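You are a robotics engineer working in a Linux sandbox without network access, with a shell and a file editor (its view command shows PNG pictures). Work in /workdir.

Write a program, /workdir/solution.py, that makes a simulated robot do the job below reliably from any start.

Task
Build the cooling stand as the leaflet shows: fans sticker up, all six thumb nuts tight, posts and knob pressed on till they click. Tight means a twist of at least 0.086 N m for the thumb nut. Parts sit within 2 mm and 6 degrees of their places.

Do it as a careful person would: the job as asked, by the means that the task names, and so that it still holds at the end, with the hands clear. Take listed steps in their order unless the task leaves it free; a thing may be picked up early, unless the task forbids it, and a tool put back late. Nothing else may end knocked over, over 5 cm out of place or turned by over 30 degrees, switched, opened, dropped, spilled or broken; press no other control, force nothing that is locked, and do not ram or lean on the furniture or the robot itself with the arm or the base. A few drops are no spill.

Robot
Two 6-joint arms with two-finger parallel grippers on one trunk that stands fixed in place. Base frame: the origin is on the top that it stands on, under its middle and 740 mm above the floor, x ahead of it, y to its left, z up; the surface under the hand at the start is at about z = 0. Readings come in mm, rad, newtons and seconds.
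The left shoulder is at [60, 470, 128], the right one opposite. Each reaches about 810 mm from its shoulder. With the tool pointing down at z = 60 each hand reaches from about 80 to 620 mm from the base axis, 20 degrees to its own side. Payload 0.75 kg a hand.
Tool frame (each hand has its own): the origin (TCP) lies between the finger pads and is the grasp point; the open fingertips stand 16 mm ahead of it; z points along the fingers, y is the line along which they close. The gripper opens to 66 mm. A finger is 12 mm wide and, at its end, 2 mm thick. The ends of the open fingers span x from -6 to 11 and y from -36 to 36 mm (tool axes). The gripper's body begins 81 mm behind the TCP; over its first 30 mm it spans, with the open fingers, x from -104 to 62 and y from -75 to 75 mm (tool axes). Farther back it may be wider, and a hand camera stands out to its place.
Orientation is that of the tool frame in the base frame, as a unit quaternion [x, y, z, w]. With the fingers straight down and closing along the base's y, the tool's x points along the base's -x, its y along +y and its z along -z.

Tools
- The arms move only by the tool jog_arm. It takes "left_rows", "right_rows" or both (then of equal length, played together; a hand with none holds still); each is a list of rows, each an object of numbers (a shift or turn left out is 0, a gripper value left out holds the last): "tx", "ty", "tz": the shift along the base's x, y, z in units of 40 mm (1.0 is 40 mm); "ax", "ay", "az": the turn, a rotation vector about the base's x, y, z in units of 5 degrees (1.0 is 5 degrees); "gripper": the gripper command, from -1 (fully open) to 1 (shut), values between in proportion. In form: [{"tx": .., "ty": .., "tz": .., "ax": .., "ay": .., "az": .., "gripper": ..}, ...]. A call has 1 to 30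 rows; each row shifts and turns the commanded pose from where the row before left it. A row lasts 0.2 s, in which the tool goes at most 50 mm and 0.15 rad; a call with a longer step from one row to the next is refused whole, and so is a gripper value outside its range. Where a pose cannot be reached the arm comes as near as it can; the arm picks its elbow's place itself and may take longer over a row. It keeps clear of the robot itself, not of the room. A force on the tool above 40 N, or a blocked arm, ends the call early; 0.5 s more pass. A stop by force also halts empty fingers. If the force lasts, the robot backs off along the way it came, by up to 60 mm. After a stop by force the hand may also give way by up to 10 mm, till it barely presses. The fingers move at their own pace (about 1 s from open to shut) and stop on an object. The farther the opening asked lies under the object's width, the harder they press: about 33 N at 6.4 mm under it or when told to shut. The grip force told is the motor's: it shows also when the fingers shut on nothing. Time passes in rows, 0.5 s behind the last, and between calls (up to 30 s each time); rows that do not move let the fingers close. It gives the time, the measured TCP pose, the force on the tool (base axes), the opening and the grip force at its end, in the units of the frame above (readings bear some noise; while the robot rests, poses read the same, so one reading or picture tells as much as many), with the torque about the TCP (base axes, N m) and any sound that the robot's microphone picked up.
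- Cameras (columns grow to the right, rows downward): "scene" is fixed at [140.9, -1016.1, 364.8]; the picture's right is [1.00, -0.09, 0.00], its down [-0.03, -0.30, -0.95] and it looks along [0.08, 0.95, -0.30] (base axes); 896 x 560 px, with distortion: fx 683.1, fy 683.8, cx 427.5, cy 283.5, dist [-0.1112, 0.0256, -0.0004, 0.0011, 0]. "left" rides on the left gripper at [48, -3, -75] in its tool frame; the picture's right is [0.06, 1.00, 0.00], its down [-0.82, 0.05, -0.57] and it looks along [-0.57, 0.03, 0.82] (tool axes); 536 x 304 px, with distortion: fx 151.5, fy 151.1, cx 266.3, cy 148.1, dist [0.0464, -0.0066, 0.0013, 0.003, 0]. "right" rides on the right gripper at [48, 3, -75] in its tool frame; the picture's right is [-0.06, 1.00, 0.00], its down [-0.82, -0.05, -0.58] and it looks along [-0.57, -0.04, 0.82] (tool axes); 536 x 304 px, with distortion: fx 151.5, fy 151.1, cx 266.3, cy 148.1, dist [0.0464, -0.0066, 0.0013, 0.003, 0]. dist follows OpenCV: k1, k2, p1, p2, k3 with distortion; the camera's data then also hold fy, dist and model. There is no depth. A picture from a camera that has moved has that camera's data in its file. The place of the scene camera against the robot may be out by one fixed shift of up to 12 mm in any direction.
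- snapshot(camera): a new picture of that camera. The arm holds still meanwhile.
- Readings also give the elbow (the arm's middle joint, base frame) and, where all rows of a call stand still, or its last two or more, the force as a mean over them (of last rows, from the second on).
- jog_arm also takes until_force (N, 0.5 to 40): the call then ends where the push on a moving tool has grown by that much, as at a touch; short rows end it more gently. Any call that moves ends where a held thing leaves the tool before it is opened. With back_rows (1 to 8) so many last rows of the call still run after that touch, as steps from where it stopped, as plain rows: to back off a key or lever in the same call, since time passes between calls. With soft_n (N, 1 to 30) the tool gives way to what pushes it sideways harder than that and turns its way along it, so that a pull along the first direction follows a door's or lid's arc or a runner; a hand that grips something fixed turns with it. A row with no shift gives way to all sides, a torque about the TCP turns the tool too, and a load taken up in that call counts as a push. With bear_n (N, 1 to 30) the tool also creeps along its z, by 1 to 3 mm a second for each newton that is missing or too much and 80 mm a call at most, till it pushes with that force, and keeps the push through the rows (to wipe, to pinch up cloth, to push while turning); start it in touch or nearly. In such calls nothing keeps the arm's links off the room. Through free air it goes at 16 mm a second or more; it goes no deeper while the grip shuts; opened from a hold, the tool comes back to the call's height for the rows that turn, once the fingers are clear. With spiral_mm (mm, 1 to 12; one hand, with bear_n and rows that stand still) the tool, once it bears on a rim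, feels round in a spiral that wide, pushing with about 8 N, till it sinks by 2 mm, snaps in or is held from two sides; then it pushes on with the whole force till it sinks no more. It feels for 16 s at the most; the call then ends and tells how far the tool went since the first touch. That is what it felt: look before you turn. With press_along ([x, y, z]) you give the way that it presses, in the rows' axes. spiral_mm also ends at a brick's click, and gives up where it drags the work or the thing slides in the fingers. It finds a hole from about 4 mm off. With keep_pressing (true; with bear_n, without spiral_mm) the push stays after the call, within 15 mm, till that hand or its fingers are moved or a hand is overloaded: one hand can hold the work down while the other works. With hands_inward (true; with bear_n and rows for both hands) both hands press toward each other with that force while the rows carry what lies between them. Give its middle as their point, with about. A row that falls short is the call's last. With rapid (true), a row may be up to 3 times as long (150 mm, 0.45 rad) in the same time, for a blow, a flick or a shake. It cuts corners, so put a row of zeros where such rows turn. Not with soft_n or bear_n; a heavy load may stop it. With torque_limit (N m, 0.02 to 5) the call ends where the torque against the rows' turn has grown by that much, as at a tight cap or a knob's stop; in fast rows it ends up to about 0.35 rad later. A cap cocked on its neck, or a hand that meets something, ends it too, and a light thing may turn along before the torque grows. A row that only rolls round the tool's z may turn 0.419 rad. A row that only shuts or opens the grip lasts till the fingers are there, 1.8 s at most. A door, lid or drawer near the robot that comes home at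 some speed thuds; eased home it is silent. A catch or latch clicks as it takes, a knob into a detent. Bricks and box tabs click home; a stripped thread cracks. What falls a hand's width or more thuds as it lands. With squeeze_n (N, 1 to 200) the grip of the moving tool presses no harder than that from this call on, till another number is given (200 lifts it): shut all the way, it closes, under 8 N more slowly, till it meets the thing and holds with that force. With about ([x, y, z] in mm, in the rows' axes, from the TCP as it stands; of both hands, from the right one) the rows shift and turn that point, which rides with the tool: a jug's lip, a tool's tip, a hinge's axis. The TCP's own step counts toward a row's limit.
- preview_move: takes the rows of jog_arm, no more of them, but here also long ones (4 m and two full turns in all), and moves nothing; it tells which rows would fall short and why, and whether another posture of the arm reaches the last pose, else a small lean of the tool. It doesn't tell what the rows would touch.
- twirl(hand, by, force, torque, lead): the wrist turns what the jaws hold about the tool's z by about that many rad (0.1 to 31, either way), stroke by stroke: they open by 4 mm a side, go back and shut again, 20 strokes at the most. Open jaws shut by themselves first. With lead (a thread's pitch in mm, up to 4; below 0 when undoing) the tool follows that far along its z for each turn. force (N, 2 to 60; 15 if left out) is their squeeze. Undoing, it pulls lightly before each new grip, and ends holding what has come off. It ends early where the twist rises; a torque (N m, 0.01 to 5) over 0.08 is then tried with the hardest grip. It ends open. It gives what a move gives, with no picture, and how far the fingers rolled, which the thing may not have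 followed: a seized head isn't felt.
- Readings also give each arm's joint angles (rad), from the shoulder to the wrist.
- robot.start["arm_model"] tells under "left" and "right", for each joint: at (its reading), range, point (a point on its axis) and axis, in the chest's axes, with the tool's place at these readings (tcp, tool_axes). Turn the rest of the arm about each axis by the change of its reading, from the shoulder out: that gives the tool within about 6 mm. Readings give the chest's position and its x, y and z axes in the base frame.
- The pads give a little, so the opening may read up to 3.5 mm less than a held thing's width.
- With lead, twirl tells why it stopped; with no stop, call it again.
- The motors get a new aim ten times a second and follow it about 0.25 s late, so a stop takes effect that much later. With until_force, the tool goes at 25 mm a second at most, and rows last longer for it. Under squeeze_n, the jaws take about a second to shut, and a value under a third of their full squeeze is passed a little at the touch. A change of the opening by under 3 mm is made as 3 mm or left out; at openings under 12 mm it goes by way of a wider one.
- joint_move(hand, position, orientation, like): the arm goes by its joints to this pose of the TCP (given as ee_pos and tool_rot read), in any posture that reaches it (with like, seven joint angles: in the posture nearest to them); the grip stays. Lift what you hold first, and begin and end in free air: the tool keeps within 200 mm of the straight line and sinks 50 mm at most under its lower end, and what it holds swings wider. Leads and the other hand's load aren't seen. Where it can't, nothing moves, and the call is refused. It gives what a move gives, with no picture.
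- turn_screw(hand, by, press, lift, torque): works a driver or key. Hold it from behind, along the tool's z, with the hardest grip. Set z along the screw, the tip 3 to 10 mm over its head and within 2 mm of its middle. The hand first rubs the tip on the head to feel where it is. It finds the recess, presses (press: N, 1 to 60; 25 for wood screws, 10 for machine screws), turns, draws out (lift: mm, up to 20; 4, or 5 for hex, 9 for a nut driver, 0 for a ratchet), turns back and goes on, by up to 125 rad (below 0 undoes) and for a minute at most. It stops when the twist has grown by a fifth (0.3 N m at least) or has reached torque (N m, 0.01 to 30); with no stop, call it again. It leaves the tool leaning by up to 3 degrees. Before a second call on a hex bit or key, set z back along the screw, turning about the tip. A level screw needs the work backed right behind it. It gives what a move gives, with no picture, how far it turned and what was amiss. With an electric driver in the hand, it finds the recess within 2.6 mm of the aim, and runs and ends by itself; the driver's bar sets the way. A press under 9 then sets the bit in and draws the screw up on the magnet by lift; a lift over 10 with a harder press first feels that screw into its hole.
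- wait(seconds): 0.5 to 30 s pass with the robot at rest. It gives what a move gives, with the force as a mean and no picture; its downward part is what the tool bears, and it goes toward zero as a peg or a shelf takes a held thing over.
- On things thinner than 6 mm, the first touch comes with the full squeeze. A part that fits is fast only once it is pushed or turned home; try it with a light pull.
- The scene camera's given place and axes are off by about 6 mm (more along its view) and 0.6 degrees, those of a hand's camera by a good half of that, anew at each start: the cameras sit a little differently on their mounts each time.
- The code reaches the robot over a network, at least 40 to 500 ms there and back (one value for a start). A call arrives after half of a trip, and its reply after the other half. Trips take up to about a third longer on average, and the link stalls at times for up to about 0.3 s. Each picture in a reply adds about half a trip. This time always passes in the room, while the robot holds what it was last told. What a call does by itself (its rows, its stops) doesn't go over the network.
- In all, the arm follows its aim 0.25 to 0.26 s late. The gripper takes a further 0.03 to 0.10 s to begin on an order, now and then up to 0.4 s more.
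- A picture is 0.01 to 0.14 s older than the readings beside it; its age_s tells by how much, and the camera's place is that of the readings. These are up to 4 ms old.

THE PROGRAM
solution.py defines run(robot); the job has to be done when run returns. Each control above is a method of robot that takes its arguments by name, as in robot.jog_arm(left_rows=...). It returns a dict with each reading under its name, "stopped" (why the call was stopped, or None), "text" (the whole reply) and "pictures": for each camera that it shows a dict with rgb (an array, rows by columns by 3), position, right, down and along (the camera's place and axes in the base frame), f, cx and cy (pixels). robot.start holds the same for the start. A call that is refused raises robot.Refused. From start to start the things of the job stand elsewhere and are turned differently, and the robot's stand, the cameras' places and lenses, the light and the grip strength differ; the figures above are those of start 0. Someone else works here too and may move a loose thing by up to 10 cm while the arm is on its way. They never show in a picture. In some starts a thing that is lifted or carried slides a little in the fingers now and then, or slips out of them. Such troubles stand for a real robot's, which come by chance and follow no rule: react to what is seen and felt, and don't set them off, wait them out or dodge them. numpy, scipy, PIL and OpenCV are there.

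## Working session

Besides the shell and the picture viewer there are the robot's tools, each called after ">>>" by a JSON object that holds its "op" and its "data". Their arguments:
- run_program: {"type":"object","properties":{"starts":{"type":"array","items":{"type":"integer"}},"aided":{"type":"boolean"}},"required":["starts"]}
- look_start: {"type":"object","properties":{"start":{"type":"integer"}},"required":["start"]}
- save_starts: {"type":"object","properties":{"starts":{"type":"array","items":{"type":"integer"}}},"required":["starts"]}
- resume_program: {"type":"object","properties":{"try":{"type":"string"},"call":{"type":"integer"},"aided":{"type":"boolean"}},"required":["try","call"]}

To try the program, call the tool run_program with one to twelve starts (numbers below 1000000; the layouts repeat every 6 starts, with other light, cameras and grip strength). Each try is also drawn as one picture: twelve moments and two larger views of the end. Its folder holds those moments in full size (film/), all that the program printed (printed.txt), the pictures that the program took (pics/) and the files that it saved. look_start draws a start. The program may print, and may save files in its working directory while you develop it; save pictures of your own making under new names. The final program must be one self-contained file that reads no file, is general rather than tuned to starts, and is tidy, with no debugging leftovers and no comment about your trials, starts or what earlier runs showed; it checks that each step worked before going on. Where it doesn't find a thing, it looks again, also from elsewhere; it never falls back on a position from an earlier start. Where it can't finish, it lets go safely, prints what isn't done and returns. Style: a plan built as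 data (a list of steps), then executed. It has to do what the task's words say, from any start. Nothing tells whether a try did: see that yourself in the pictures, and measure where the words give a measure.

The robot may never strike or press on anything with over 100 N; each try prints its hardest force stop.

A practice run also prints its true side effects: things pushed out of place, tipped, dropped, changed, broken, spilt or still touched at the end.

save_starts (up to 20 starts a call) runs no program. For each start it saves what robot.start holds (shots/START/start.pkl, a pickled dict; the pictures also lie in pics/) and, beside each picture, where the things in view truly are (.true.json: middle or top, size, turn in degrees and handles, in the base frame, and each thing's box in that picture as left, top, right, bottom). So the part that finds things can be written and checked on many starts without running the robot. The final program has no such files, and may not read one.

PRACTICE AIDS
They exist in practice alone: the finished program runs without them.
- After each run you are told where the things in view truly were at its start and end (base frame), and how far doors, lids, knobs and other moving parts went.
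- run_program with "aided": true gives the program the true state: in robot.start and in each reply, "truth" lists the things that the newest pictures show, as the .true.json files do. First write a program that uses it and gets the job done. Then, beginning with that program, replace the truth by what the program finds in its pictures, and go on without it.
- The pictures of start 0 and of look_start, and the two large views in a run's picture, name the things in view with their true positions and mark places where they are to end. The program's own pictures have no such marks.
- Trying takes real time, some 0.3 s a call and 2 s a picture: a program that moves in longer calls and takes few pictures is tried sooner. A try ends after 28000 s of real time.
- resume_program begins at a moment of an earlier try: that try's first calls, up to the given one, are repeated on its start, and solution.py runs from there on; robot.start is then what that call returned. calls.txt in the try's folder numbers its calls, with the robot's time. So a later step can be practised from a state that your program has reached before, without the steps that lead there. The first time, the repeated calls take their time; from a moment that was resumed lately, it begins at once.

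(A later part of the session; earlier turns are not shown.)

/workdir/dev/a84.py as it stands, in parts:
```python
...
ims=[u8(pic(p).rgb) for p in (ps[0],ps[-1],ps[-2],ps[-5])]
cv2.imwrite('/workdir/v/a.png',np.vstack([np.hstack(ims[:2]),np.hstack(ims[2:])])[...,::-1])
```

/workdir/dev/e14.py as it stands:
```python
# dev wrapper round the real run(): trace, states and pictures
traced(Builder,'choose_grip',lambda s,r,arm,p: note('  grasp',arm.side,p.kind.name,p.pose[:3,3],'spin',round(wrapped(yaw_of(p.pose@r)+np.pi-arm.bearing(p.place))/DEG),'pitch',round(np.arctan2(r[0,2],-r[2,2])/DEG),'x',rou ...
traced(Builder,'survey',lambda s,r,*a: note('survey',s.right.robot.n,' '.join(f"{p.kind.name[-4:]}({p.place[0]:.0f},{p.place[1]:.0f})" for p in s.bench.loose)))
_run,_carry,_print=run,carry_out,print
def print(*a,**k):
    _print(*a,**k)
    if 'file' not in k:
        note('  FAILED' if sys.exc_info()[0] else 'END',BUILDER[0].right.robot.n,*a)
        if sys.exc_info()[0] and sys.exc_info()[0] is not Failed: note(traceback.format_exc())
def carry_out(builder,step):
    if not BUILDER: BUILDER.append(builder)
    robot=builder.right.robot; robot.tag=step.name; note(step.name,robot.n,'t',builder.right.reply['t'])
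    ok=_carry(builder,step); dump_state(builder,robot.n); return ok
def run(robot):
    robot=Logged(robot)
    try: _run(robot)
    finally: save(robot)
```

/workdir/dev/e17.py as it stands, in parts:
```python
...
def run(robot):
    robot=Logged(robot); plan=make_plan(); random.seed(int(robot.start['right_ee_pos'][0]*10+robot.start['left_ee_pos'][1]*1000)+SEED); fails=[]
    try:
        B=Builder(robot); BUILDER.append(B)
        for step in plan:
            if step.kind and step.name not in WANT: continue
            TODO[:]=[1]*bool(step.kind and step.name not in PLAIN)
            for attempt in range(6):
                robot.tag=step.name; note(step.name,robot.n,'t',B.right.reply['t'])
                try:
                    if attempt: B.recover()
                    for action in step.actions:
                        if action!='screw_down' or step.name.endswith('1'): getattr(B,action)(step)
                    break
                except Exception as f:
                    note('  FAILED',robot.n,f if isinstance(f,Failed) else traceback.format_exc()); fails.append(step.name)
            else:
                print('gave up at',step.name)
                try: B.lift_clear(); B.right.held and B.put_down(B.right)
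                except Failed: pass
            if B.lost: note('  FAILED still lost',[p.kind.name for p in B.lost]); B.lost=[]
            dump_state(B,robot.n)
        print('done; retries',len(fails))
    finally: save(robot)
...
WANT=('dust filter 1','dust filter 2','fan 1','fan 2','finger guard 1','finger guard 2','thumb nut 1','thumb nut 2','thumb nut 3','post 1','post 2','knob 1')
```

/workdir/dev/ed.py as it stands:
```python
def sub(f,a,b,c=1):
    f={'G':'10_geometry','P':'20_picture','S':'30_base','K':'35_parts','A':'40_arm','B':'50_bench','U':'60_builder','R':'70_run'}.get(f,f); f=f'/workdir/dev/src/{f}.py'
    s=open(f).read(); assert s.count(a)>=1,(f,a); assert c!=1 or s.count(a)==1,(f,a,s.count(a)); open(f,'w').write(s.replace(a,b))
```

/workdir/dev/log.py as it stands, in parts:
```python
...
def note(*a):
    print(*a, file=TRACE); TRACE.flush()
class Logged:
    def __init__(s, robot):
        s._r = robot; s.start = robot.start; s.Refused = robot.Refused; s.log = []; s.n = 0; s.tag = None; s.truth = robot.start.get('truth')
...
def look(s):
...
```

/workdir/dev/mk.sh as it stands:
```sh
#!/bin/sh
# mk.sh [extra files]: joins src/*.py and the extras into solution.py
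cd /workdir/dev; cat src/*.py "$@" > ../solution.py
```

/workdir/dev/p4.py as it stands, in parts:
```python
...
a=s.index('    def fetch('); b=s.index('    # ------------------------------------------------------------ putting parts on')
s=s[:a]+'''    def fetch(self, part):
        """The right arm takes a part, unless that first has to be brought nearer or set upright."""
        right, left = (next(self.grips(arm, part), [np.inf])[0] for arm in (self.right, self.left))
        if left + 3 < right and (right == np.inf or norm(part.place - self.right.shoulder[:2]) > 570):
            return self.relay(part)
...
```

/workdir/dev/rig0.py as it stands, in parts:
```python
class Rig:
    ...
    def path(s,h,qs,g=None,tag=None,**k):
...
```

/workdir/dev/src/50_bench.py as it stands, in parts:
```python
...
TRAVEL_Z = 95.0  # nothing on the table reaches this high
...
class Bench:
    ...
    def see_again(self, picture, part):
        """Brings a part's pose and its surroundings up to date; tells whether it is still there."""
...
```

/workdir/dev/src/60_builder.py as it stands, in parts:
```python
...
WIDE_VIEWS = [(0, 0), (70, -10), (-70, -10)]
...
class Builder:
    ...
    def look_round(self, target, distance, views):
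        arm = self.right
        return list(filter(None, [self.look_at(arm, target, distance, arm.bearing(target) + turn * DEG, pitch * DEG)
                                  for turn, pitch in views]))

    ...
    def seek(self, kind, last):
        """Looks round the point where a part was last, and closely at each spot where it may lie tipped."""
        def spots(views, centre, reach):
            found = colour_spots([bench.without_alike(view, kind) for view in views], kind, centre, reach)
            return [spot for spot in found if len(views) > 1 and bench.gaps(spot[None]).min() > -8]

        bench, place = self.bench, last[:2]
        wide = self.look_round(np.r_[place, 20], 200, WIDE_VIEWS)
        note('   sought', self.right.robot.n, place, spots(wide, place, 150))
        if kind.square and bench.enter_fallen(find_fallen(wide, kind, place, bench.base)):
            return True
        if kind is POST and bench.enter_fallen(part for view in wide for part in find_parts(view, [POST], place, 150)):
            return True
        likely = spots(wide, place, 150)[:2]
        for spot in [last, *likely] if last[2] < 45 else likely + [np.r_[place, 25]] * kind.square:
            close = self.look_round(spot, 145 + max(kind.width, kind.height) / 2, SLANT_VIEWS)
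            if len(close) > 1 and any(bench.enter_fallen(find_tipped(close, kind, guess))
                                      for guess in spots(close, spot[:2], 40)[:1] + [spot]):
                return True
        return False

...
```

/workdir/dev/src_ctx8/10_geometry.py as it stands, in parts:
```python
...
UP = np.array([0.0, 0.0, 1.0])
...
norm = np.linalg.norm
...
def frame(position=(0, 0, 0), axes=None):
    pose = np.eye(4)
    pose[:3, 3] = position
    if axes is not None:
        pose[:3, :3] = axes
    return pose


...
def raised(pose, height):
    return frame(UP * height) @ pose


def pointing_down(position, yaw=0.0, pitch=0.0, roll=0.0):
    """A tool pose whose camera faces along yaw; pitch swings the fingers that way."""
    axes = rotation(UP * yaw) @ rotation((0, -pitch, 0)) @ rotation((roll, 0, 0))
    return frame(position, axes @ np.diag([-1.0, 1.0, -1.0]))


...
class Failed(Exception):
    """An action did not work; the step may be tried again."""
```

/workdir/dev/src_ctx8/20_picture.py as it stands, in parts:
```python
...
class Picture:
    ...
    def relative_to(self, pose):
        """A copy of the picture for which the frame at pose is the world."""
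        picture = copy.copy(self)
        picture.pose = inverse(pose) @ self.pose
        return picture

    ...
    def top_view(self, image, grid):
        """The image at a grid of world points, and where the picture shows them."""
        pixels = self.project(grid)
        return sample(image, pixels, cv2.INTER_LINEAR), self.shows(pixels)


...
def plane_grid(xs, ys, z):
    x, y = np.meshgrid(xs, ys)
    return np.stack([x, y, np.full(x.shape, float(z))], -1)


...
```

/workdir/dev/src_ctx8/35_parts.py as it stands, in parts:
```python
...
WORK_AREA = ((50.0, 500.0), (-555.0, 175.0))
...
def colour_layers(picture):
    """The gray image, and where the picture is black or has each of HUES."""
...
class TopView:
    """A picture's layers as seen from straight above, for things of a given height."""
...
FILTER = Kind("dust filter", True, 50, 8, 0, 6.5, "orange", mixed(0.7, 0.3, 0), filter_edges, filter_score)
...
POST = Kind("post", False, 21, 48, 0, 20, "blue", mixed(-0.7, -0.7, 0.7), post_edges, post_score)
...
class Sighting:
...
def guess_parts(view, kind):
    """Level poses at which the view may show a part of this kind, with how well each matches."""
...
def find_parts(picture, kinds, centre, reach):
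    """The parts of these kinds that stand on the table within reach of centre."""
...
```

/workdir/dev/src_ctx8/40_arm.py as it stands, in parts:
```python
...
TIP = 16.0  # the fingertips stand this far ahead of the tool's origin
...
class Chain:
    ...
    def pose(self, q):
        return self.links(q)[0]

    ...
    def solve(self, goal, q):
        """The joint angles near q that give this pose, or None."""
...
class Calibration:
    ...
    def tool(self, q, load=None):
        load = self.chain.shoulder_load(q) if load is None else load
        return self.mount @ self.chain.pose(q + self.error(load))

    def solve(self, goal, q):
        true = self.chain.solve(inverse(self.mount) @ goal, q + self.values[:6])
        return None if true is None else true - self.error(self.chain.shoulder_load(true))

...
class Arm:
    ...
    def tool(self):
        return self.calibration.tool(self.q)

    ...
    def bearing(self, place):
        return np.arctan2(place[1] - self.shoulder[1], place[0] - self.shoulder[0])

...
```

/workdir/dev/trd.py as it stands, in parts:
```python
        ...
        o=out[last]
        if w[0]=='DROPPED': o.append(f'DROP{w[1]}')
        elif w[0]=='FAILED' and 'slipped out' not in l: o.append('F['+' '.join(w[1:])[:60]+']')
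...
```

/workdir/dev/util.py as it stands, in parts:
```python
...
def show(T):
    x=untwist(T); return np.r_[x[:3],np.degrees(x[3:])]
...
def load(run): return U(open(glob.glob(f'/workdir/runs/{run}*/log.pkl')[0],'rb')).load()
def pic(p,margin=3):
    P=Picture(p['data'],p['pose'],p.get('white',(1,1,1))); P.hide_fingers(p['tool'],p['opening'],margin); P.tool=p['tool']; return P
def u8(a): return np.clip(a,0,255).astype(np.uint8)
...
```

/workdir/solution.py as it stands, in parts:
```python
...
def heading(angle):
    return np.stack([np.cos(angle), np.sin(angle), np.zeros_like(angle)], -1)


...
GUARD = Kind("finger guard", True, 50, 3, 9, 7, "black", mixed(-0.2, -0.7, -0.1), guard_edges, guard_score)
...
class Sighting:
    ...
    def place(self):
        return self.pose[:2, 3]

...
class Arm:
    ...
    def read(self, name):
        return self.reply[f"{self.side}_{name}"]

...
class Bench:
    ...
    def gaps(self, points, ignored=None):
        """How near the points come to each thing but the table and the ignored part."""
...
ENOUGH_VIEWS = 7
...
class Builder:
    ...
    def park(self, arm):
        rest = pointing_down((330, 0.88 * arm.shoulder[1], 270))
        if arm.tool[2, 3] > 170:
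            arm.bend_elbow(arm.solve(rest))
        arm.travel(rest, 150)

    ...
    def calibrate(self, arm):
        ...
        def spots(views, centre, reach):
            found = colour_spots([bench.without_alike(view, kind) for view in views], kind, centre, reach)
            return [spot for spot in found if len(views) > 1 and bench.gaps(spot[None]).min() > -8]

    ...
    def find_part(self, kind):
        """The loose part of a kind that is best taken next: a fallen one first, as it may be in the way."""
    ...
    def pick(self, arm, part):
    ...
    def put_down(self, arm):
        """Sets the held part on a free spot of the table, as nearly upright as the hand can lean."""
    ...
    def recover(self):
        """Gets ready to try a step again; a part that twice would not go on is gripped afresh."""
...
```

```bash
cd /workdir/dev; cat a46.py | head -30; python3 a46.py 035 2>&1 | tail -30 | cut -c1-260; awk '/^post 1/{p=1} /^post 2/{p=0} p' /workdir/runs/035_start76/trace.txt | grep -v settle | cut -c1-150; awk '/^thumb nut 2/{p=1} /wound/{p=0} p' /workdir/runs/035_start83/trace.txt | grep -v settle | cut -c1-150
```

```text
import re,numpy as np,collections
np.set_printoptions(precision=2,suppress=True,linewidth=200)
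import sys,glob
taps=collections.defaultdict(list); held=collections.defaultdict(list); chk=collections.defaultdict(list); strokes=[]; short=collections.defaultdict(list); base=[]
for f in sorted(glob.glob(f'/workdir/runs/{sys.argv[1]}*/trace.txt')):
    st=f.split('start')[1].split('/')[0]; kind=None; nt=0; ns=''
    for l in open(f):
        if not l.startswith(' ') and not l.startswith('survey'): kind=re.sub(r' \d.*','',l.strip()); nt=0; ns=''
        nums=lambda: [float(v) for v in re.findall(r'-?\d+\.?\d*',l)]
        if l.startswith('   tap'): nt+=1
        if l.startswith('   short'): taps[kind].append(nt); short[kind].append(nums()[1])
        if l.startswith('   held'):
            v=nums(); held[kind].append(v[1:])
            if v[1]<.4 or abs(v[3])>2.5 or abs(v[5])>2 or abs(v[7])>2.5: print('held',st,kind,l.strip()[5:])
        if l.startswith('   check'):
            v=nums(); chk[kind].append(v[1:])
            if v[1]<.5 or abs(v[5])>1.3: print('check',st,kind,l.strip()[6:])
            if ns: strokes.append(ns)
        if l.startswith('   stroke'): ns+=('B' if 'True' in l else 's')+('!' if 'torque' in l else '')
for k in taps: print(k,'taps',np.bincount(taps[k]),'short',np.percentile(short[k],[0,50,100]),'held sup',np.percentile(np.array(held[k])[:,0],[0,10,50]),'check sup',np.percentile(np.array(chk[k])[:,0],[0,10,50]),'dz',np.percentile(np.array(chk[k])[:,4],[0,50,100]))
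print(collections.Counter(strokes))
check 85 thumb nut 1150 0.92 44 [-0.32  0.13 -1.94 -0.56 -0.31  0.  ]
held 85 post 1163 1.0 49 [-1.66  0.09 -0.   -0.06 -3.17 -0.  ] [ 3.27  0.65 -4.28]
held 85 post 1205 0.92 46 [-1.84  0.04 -0.   -0.03 -3.05  0.  ] [ 3.92  0.59 -3.81]
held 85 post 1257 0.82 41 [-2.7   0.13 -0.   -0.01 -4.54  0.  ] [ 3.99  0.68 -3.82]
held 85 post 1299 0.88 44 [-1.92  0.1  -0.   -0.03 -3.25  0.  ] [ 3.13  0.65 -3.59]
check 86 dust filter 169 0.9 79 [-0.66 -0.35 -1.64  0.19 -0.53 -0.17]
check 86 dust filter 225 0.91 80 [ 0.02  0.06 -1.49 -0.16  0.22 -0.33]
check 86 fan 317 0.94 94 [-0.8   0.11 -1.31 -0.48 -0.79  0.15]
held 86 finger guard 424 0.89 49 [ 0.3  -0.06 -3.62 -0.19  0.53  0.08] [ 0.57  0.81 12.27]
check 86 finger guard 435 1.0 76 [-0.86  0.23 -2.49 -0.24 -0.87 -0.21]
check 86 finger guard 463 0.95 72 [-0.54 -0.01 -2.02 -0.09 -0.31  0.02]
check 86 finger guard 533 0.97 74 [-0.07  0.02 -1.68 -0.45 -0.47 -0.14]
check 86 thumb nut 639 0.88 42 [-0.01  0.16 -2.1  -0.14 -0.53  0.  ]
check 86 post 1218 0.99 87 [ 0.45 -0.37 -1.69  0.07 -0.93  0.  ]
held 86 post 1233 0.98 48 [-2.05 -0.07 -0.   -0.02 -3.46  0.  ] [ 3.94  0.76 -3.41]
held 86 post 1305 1.0 50 [-1.36  0.01 -0.   -0.07 -2.57  0.  ] [ 3.58  0.84 -3.94]
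check 86 knob 1367 0.85 61 [-0.37 -0.2  -2.74 -0.62  4.37  0.  ]
held 87 finger guard 497 0.59 32 [ 0.9   0.04  0.97 -0.06 -3.31  0.36] [ 0.53 -0.39  8.8 ]
held 87 finger guard 537 1.0 58 [  0.03   0.14  -3.12   0.38 -10.58  -0.71] [12.92 -0.25 18.46]
held 87 post 1190 1.0 50 [-1.45 -0.13 -0.   -0.02 -2.73 -0.  ] [ 3.7  -0.39 -3.16]
held 87 post 1250 0.98 48 [-1.25 -0.09 -0.    0.01 -2.91  0.  ] [ 2.95 -0.34 -3.51]
held 87 post 1279 1.0 49 [-1.83 -0.01 -0.    0.08 -3.48  0.  ] [ 3.2  -0.27 -4.  ]
check 87 post 1379 0.93 82 [-0.19 -0.8   1.83 -0.58 -0.44  0.  ]
dust filter taps [ 0 26  6  2  1] short [-0.94  0.1   1.57] held sup [0.82 0.87 0.91] check sup [0.88 0.91 0.94] dz [-1.98 -0.71  0.02]
fan taps [ 0 23  5  2  2  1] short [-0.61  0.19  1.8 ] held sup [0.48 0.83 0.9 ] check sup [0.9  0.93 0.96] dz [-1.31 -0.07  0.94]
finger guard taps [ 0 24  2  2  2  0  0  1  1  0  1] short [-1.89  0.59  1.56] held sup [0.48 0.64 0.8 ] check sup [0.82 0.95 0.97] dz [-2.6  -1.24 -0.14]
thumb nut taps [ 0 47 14  1  1  0  2  0  0  0  0  0  0  0  0  0  0  1] short [-1.17  0.26  1.73] held sup [0.5  0.62 0.92] check sup [0.77 0.91 1.  ] dz [-3.6  -0.94  0.95]
post taps [ 0 24  7  4  3  0  2  2  1  0  0  0  0  0  0  1] short [-1.04  0.25  3.93] held sup [0.46 0.84 0.98] check sup [0.86 0.91 0.94] dz [-3.33  0.01  1.83]
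knob taps [0 7 1 2 0 0 0 0 0 1] short [-0.81  0.14  1.56] held sup [0.58 0.64 0.77] check sup [0.69 0.72 0.82] dz [-2.74 -0.07  0.75]
Counter({'ssssssss!B!': 44, 'ssssssss!Bs!B!': 8, 'sssssss!B!': 6, 'ssssssss!Bs!Bs!B!': 3, 'ssssssss!BsB!': 2, 'ssss!Bssss!B!': 1, 'ssssssss!Bs!Bs!Bs!B!': 1, 'ss!Bss!Bsss!Bs!B!': 1})
post 1 1175 t 2325.6
  grasp right post [ 449.74 -489.4    47.64] spin -45 pitch 0 x 2
   again 0.91 [ 450.59 -488.54   47.91   -0.59   -0.52  -47.86]
  grasp right post [ 450.59 -488.54   47.91] spin -45 pitch 0 x 2
   again 0.94 [ 450.57 -488.03   47.98   -0.41   -0.45  -47.72]
   grip 1186 0 -> 20.7 27.2 tool [ 451.72 -488.44   43.54]
   took 1186 [ 0.    1.37 -0.   -0.07  0.   -0.17]
   held 1189 1.0 49 [-1.23  0.02 -0.   -0.01 -2.97 -0.  ] [ 2.27  0.8  -4.44]
   base 1.0 38 [ 230.06 -208.93   27.57   -0.03   -0.05 -104.35]
   tap 1197 [0. 0.] [ 0.56  0.29 -0.  ]
   tap 1204 [-0.25 -0.25] [0.69 0.44 0.22]
   tap 1210 [-0.5  -0.25] [-0.12 -1.07 -1.44]
   tap 1214 [-0.5   0.25] [-0.31 -0.38 -0.99]
   tap 1218 [-0.75  0.5 ] [ 0.2   0.17 -0.62]
   tap 1225 [-0.75  0.75] [-0.29  0.65 -0.06]
   tap 1229 [-1.25  0.  ] [-0.92 -0.36 -0.69]
   tap 1234 [ 1.25 -0.75] [ 1.37 -0.85 -0.01]
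   tap 1239 [-1.25  1.  ] [-1.17  1.21  0.09]
   tap 1244 [0.5  1.75] [ 0.06  1.44 -0.  ]
   tap 1251 [-1.75 -0.25] [-2.3  -0.42  0.41]
   tap 1256 [1.75 0.75] [ 1.6   0.86 -0.06]
  FAILED 1257 post 1: the post does not go over its pin
   base again 0.94 57 [ 230.46 -209.48   28.13    0.01   -0.02 -104.36]
   held 1263 1.0 49 [ 0.18 -0.02 -0.   -0.04  0.48 -0.  ] [ 2.09  0.78 -4.45]
   base 1.0 37 [ 230.17 -209.08   27.56   -0.03   -0.05 -104.36]
   tap 1271 [0. 0.] [-0.54 -0.04 -1.17]
   tap 1275 [0.5 0. ] [-0.38 -0.23 -1.11]
   tap 1282 [0.5  0.25] [-0.63 -0.5  -4.11]
   short 1285 0.5188447021862572
   grip 1286 37 -> 37.5 0.0 tool [312.71 -98.22  73.06]
   grip 1289 0 -> 0.0 18.5 tool [312.57 -97.17 104.43]
   pressed 1296 [-0.23  0.18 -1.04] snap
   base 1.0 35 [ 230.3  -208.96   27.86   -0.01   -0.02 -104.34]
   check 1300 1.0 88 [ 0.36 -0.38 -1.13 -0.05 -0.94 -0.  ]
thumb nut 2 592 t 1020.8
  grasp right thumb nut [ 425.74 -216.69   12.07] spin 30 pitch 0 x 2
   again 0.83 [ 425.75 -216.64   12.08    0.03   -0.26   64.71]
  grasp right thumb nut [ 425.75 -216.64   12.08] spin 30 pitch 0 x 2
   again 0.75 [ 425.65 -216.64   12.09    0.06   -0.33   64.71]
   grip 603 0 -> 13.3 32.8 tool [ 425.99 -215.65   18.31]
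   took 603 [ 0.    1.33 -0.   -0.16  0.   -0.02]
   held 606 0.75 18 [-0.06  0.08 -0.    0.   -0.    0.  ] [1.12 1.32 6.22]
   base 0.9 35 [ 223.73 -211.07   28.17    0.02    0.03  -68.56]
   tap 612 [0. 0.] [ 0.4   0.32 -0.3 ]
   tap 619 [-0.25 -0.25] [-0.34 -0.68 -0.39]
   tap 623 [-0.5  0.5] [-0.46 -0.41 -0.38]
   tap 627 [-0.5   0.75] [-0.73 -0.78 -0.39]
   tap 634 [-0.5   0.75] [-0.43  0.42 -0.38]
   tap 638 [ 1.  -0.5] [ 0.88  0.13 -0.19]
   tap 641 [ 0.75 -1.  ] [ 0.69 -0.94 -0.34]
   tap 646 [-0.25  1.25] [ 0.14  1.43 -0.61]
   tap 651 [-1.25  0.75] [-1.19  0.12 -0.59]
   tap 658 [1.75 0.75] [ 0.9  -0.52 -0.57]
   tap 662 [-1.25  1.25] [-1.83 -0.04 -0.47]
   tap 669 [1.5 1. ] [ 1.11  0.66 -0.59]
  FAILED 670 thumb nut 2: the thumb nut does not go over its pin
   base again 0.94 95 [ 224.6  -211.89   28.15   -0.     -0.03  -68.64]
   held 676 0.67 16 [-0.03 -0.14 -0.   -0.   -0.    0.  ] [1.15 1.18 6.22]
   base 0.9 36 [ 223.69 -211.7    28.12    0.02    0.04  -68.58]
   tap 682 [0. 0.] [ 0.32  0.95 -0.38]
   tap 688 [ 0.   -0.25] [-0.06 -0.38 -0.96]
   tap 694 [-0.5   0.25] [-0.43  0.4  -0.57]
   tap 701 [ 0.75 -0.25] [ 0.99  0.25 -0.54]
   tap 706 [-0.25 -0.75] [-0.31 -0.78 -3.57]
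   short 708 -0.47300609776368674
   grip 709 30.5 -> 30.2 0.0 tool [ 237.23 -148.     75.91]
   base 0.38 14 [ 223.75 -211.86   27.48   -0.03   -0.    -68.58]
   grip 716 0 -> 13.7 32.8 tool [ 236.74 -149.06   73.83]
```

```bash
cd /workdir/dev; cat > a86.py <<'E'
from util import *
out=[]
for s in range(76,82):
    D=load(f'035_start{s}'); ps=[p for p in D['pics'] if p['by']=='survey'][:12]
    g=plane_grid(np.arange(380,640,1.),np.arange(-120,240,1.),0)
    P=pic(ps[11]); v,sh=P.top_view(P.rgb,g); v=u8(v*1.3)[::-1].copy()
    for y in (0,50,100): cv2.line(v,(0,239-y),(12,239-y),(255,255,0),1)
    for x in (462,500,550): cv2.line(v,(x-380,0),(x-380,12),(255,255,0),1)
    cv2.putText(v,f'{s} {D["start"]["chest position"][0]:.0f}',(2,352),0,.45,(255,255,0),1); out.append(v)
cv2.imwrite('/workdir/v/a.png',np.vstack([np.hstack(out[:3]),np.hstack(out[3:])])[...,::-1])
E
python3 a86.py; grep -h "not where it was" /workdir/runs/0[23]*/trace.txt | sed 's/.*the \(.*\) is not where.*/\1/' | sort | uniq -c
```

```text
     22 base
     23 dust filter
      7 fan
     11 finger guard
      3 knob
      4 post
     13 thumb nut
```

View /workdir/v/a.png

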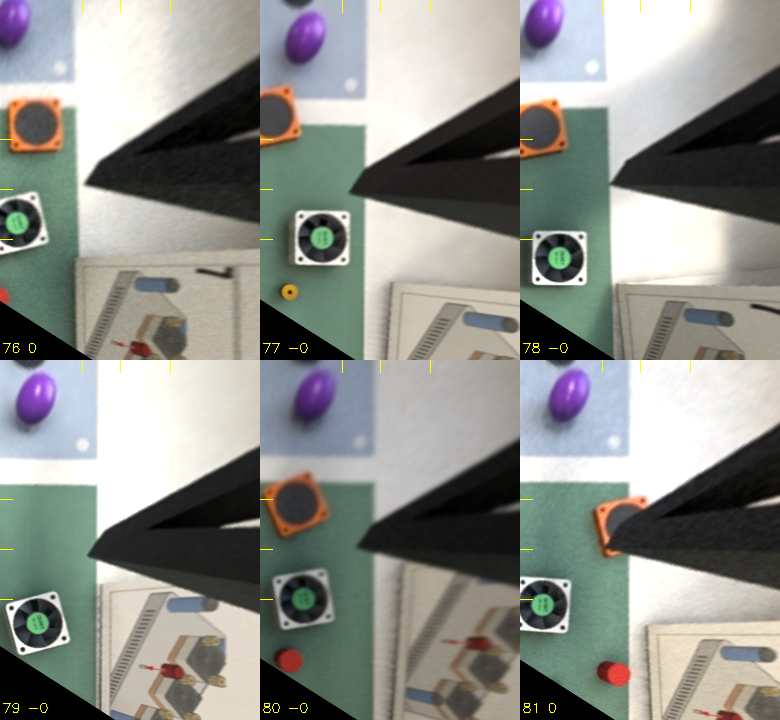

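```bash
cd /workdir/dev; cat > /tmp/p.py <<'E'
import sys; sys.path.insert(0,'/workdir/dev')
from ed import sub
sub('K','''WORK_AREA = ((50.0, 500.0), (-555.0, 175.0))
''','''WORK_AREA = ((50.0, 500.0), (-555.0, 175.0))  # where parts are laid out
TABLE_AREA = ((-50.0, 650.0), (-555.0, 300.0))  # where they may get to, among other things
''')
sub('K','''    def __init__(self, picture, centre, reach):
        self.picture, self.layers = picture, colour_layers(picture)
        self.centre, self.reach = centre, reach
''','''    def __init__(self, picture, centre, reach, area):
        self.picture, self.layers = picture, colour_layers(picture)
        self.centre, self.reach, self.area = centre, reach, area
''')
sub('K','in zip(centre, WORK_AREA)]','in zip(centre, area)]')
sub('K','in zip(place, WORK_AREA))):','in zip(place, view.area))):')
sub('K','''def find_parts(picture, kinds, centre, reach):''','''def find_parts(picture, kinds, centre, reach, area=WORK_AREA):''')
sub('K','''TopView(picture, centre, reach), []''','''TopView(picture, centre, reach, area), []''')
sub('K','''        for _, guess in guess_parts(TopView(picture.relative_to(frame(floor * UP)), centre, 170), kind):''',
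'''        for _, guess in guess_parts(TopView(picture.relative_to(frame(floor * UP)), centre, 170, TABLE_AREA), kind):''')
sub('K','''def find_fallen(pictures''','''def find_standing(pictures, kind, centre):
    """The parts that stand on the table near centre, in the work area or not, on which two pictures agree."""
    found = [part for picture in pictures for part in find_parts(picture, [kind], centre, 135, TABLE_AREA)]
    return [Sighting(kind, part.pose, part.support, 100.0, astray=True)
            for part in sorted(found, key=lambda part: -part.support)
            if sum(norm(part.place - other.place) < 6 for other in found) > 1]


def find_fallen(pictures''')
sub('K','''fallen: bool = False  # it may lie aslant, or on other things''','''astray: bool = False  # it has fallen or been moved, so it may lie aslant or on other things''')
sub('K','fallen=True','astray=True',0); sub('K','self.fallen != other.fallen','self.astray != other.astray')
sub('U','part.fallen','part.astray',0); sub('B','ignored.fallen','ignored.astray')
sub('U','enter_fallen','enter_stray',0); sub('B','enter_fallen','enter_stray')
sub('B','''"""Whether a fallen part is none''','''"""Whether a stray part is none''')
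sub('U','a fallen one first, as','a stray one first, as')
sub('B','''clear of the parts
''','''clear of the parts
EASEL_END = 50.0  # it reaches no farther to the left
''')
sub('B','''        return np.array([easel.min()] + [gap_to''','''        easel = np.maximum(easel, points[:, 1] - EASEL_END)
        return np.array([easel.min()] + [gap_to''')
sub('U','''    def look_round(self, target, distance, views):
        arm = self.right
''','''    def look_round(self, arm, target, distance, views):
''')
sub('U','self.look_round(np.r_[place, 20]','self.look_round(self.right, np.r_[place, 20]')
sub('U','self.look_round(spot,','self.look_round(self.right, spot,')
sub('U','''bench.enter_stray(part for view in wide for part in find_parts(view, [POST], place, 150))''','''bench.enter_stray(find_standing(wide, kind, place))''')
sub('U','''see_again(arm.look(), part):
''','''see_again(arm.look(), part):
            views = self.look_round(arm, part.middle, 240, WIDE_VIEWS)
            self.bench.enter_stray(find_standing(views, part.kind, part.place))
''')
sub('U','# Views of a place where a part has fallen,','# Views of a place where a part has gone astray,')
sub('U','''(150, -70), (210, 70), (370, 60)]''','''(150, -70), (210, 70), (370, 60), (460, 90)]''')
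sub('A','''        """The poses of a way to goal that keeps the tool at or above height."""
        start, end = (raised(pose, max(height - pose[2, 3], 0)) for pose in (self.tool, goal))
        q = self.solve(goal)
        if q is None:
            raise Failed(f"the {self.side} arm cannot reach that far")
        middle = (start[:3, 3] + end[:3, 3]) / 2
        unwind = [pointing_down(middle, self.bearing(middle))] if abs(q[5] - self.q[5]) > 2 else []
        return [start] + unwind + [end, goal]
''','''        """The poses of a way to goal that keeps the tool at or above height, and turns it clear of the trunk."""
        q = self.solve(goal)
        if q is None:
            raise Failed(f"the {self.side} arm cannot reach that far")
        turn = abs(q[5] - self.q[5])
        by_trunk = turn > 0.7 and min(norm(self.tool[:2, 3]), norm(goal[:2, 3])) < TRUNK_ROOM
        height = max(height, by_trunk * (TRAVEL_Z + TIP))
        start, end = (raised(pose, max(height - pose[2, 3], 0)) for pose in (self.tool, goal))
        detour = [frame((max(TRUNK_ROOM - pose[0, 3], 0), 0, 0)) @ pose for pose in (start, end) if by_trunk]
        middle = np.mean(detour or [start, end], 0)[:3, 3]
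        unwind = [pointing_down(middle, self.bearing(middle))] if turn > 2 else []
        return [start, *detour[:1], *unwind, *detour[1:], end, goal]
''')
sub('B','''TRAVEL_Z = 95.0  # nothing on the table reaches this high
''','')
sub('A','''GIVE = np''','''TRAVEL_Z = 95.0  # nothing on the table reaches this high
TRUNK_ROOM = 175.0  # this far from the trunk's axis the hand can turn freely
GIVE = np''')
E
python3 /tmp/p.py; sed -i 's/\.fallen/.astray/g; s/enter_fallen/enter_stray/g' e17.py log.py e14.py; python3 mkf.py; grep -n "fallen" src/*.py | cut -c1-150; cat a51.py | head -30
cat > a87.py <<'E'
from util import *
D=load('035_start80'); ps=[p for p in D['pics'] if p['by']=='survey']
views=[pic(ps[k]) for k in (19,23,35,43)]
for part in find_standing(views,FILTER,np.array([413.,92])): print(part.support,show(part.pose))
E
python3 a87.py
```

```text
1849 lines; long:
unused ['run']
undefined []
src/35_parts.py:194:    astray: bool = False  # it has fallen or been moved, so it may lie aslant or on other things
src/35_parts.py:304:def find_fallen(pictures, kind, centre, base):
src/60_builder.py:198:        if kind.square and bench.enter_stray(find_fallen(wide, kind, place, bench.base)):
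from util import *
import re
plan=make_plan()
def builder(run,n):
    D=load(run); f=sorted([f for f in glob.glob(f'/workdir/runs/{run}/states/*') if int(f.split('/')[-1][:-4])<=n],key=lambda f:int(f.split('/')[-1][:-4]))[-1]
    St=pickle.load(open(f,'rb'))
    class R: start=St['start']
    B=Builder(R); K={k.name:k for k in KINDS}
    for a in (B.left,B.right):
        d=St[a.side]; a.aim=d['aim']; a.calibration.adopt(d['values']); a.calibration.views=d['views']; a.take(d['reply']); a.white=d['white']
    B.bench.base=St['base']; B.bench.loose=[Sighting(K[k],p,s,d) for k,p,s,d in St['loose']]; B.bench.built=[t for t in plan if t.name in St['built']]
    return B,D
if __name__=='__main__':
  for run,n,kind in (('020_start35',1400,POST),('020_start30',1330,POST),('020_start39',650,GUARD)):
    B,D=builder(run,n); a=B.right; print(run,a.calibration.values[:6]/DEG)
    for part in B.bench.loose:
      if part.kind is kind:
        print(' ',part.place,'r',norm(part.place-a.shoulder[:2]))
        for c,yaw,pitch in B.grasps(a,part)[:4]:
            T=holding(kind,part.pose[:3,3],yaw,pitch); Rd=a.chain.pose(a.solve(T)); tip=apply(Rd,(0,0,TIP))
            print('    ',round(c,1),'spin',round(wrapped(yaw-a.bearing(part.place))/DEG),'pitch',round(pitch/DEG),'read r',round(norm(tip[:2]-a.shoulder[:2])),'z',round(tip[2]),'read pitch',round(np.degrees(Rd[:3,2]@heading(a.bearing(tip)))))
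0.5574838181165498 [505.71  93.71   5.8   -0.12   0.41  20.98]
0.33478343994780024 [505.05  93.81   7.04  -0.43   0.3   21.13]
0.30191934515129437 [505.28  93.25   7.54  -0.12   0.27  20.15]
```

```bash
cd /workdir/dev; python3 - <<'E'
import pickle
M={}
for s in range(10,20):
    st=pickle.load(open(f'/workdir/shots/{s}/start.pkl','rb')); M[tuple(st['left_ee_pos'])]=s
e17=open('e17.py').read()
e17=e17.replace("        B=Builder(robot); BUILDER.append(B)\n","        B=Builder(robot); BUILDER.append(B); s=min(MODES,key=lambda k:norm(np.array(k)-robot.start['left_ee_pos'])); s=MODES[s] if norm(np.array(s)-robot.start['left_ee_pos'])<.6 else 80; mode='plain' if s==80 else 'move' if s<16 else 'drop'; print(mode); WANT=WANTS[mode]\n")
e17=e17.replace("step.name not in PLAIN)\n","mode=='drop')\n            if step.kind and mode=='move':\n                try: note('moving',robot.n); displace(B,step)\n                except Exception as f: note('  displace failed',f if isinstance(f,Failed) else traceback.format_exc()); B.recover()\n")
e17=e17[:e17.index('SEED=0')]+f'''SEED=1; MODES={M}
SQ=[f'{{k}} {{n}}' for k in ('dust filter','fan','finger guard') for n in (1,2,3)]
WANTS=dict(plain=SQ[:4],move=SQ+['thumb nut 2','thumb nut 3','post 1','post 2','knob 1'],drop=[s for s in SQ if s[-1]!='3']+['thumb nut 2','thumb nut 3','post 1','knob 1'])
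def displace(B,step):
    bench,kind=B.bench,step.kind; part=B.find_part(kind); arm=B.right
    if part.place[1]>-40:
        arm=B.left; B.park(B.right)
        if len(arm.calibration.views)<ENOUGH_VIEWS: B.calibrate(arm)
    rails=list(bench.rails); B.pick(arm,part); old=Sighting(kind,part.pose.copy(),1.,200.); spots=[]
    if kind is GUARD: old.pose=along=part.pose.copy()
    for _ in range(300):
        spot=old.place+U(60,100)*heading(U(0,7))[:2]; rim=np.r_[spot,0]+(kind.width/2+3)*heading(np.arange(12)*np.pi/6)
        if bench.gaps(rim).min()>4 and -535<spot[1]<(115 if spot[0]<490 and spot[0]>130 else 200): spots.append(spot)
    spots.sort(key=lambda s:-norm(s-(280,-200))*U(.7,1.3))
    B.free_spots=lambda arm,kind: spots[:60]
    try: B.put_down(arm)
    finally: del B.free_spots
    note('  MOVED',arm.robot.n,old.place,bench.loose.pop().place); bench.loose.append(old); bench.rails=rails
    if arm is B.left: B.park(arm)
'''
open('e18.py','w').write(e17)
t=open('trd.py').read()
if 'MOVED' not in t:
    t=t.replace("        if w[0]=='DROPPED'","        if w[0]=='MOVED': o.append('DROP/mv'+','.join(str(round(float(x))) for x in nums[1:5]))\n        elif w[0]=='displace': o.append('nodisp['+' '.join(w[2:])[:40]+']')\n        elif w[0]=='DROPPED'")
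    open('trd.py','w').write(t)
E
./mk.sh log.py e18.py; python3 -c "compile(open('/workdir/solution.py').read(),'s','exec')"; tail -32 e18.py | head -14 | cut -c1-200
```

```text
                    for action in step.actions:
                        if action!='screw_down' or step.name.endswith('1'): getattr(B,action)(step)
                    break
                except Exception as f:
                    note('  FAILED',robot.n,f if isinstance(f,Failed) else traceback.format_exc()); fails.append(step.name)
            else:
                print('gave up at',step.name)
                try: B.lift_clear(); B.right.held and B.put_down(B.right)
                except Failed: pass
            if B.lost: note('  FAILED still lost',[p.kind.name for p in B.lost]); B.lost=[]
            dump_state(B,robot.n)
        print('done; retries',len(fails))
    finally: save(robot)
SEED=1; MODES={(395.8, 470.8, 204.7): 10, (395.5, 470.7, 204.3): 11, (395.9, 469.6, 205.4): 12, (395.4, 469.9, 203.8): 13, (396.7, 469.8, 285.5): 14, (396.1, 469.5, 238.4): 15, (395.6, 470.9, 204.5): 
```

```bash
cd /workdir/dev; python3 - <<'E'
from util import *
print(load('035_start80')['start']['left_ee_pos'])
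for s in (6,7): print(load(f'034_start{s}')['start']['left_ee_pos'],pickle.load(open(f'/workdir/shots/{s}/start.pkl','rb'))['left_ee_pos'])
E
grep -o "MODES={.*" e18.py
```

```text
[396.2, 469.7, 250.5]
[289.8, 19.0, 219.5] [289.8, 19.0, 219.5]
[396.7, 469.6, 293.7] [396.7, 469.6, 293.7]
MODES={(395.8, 470.8, 204.7): 10, (395.5, 470.7, 204.3): 11, (395.9, 469.6, 205.4): 12, (395.4, 469.9, 203.8): 13, (396.7, 469.8, 285.5): 14, (396.1, 469.5, 238.4): 15, (395.6, 470.9, 204.5): 16, (395.5, 470.8, 204.2): 17, (290.0, 9.0, 219.2): 18, (289.6, 9.6, 217.9): 19}
```

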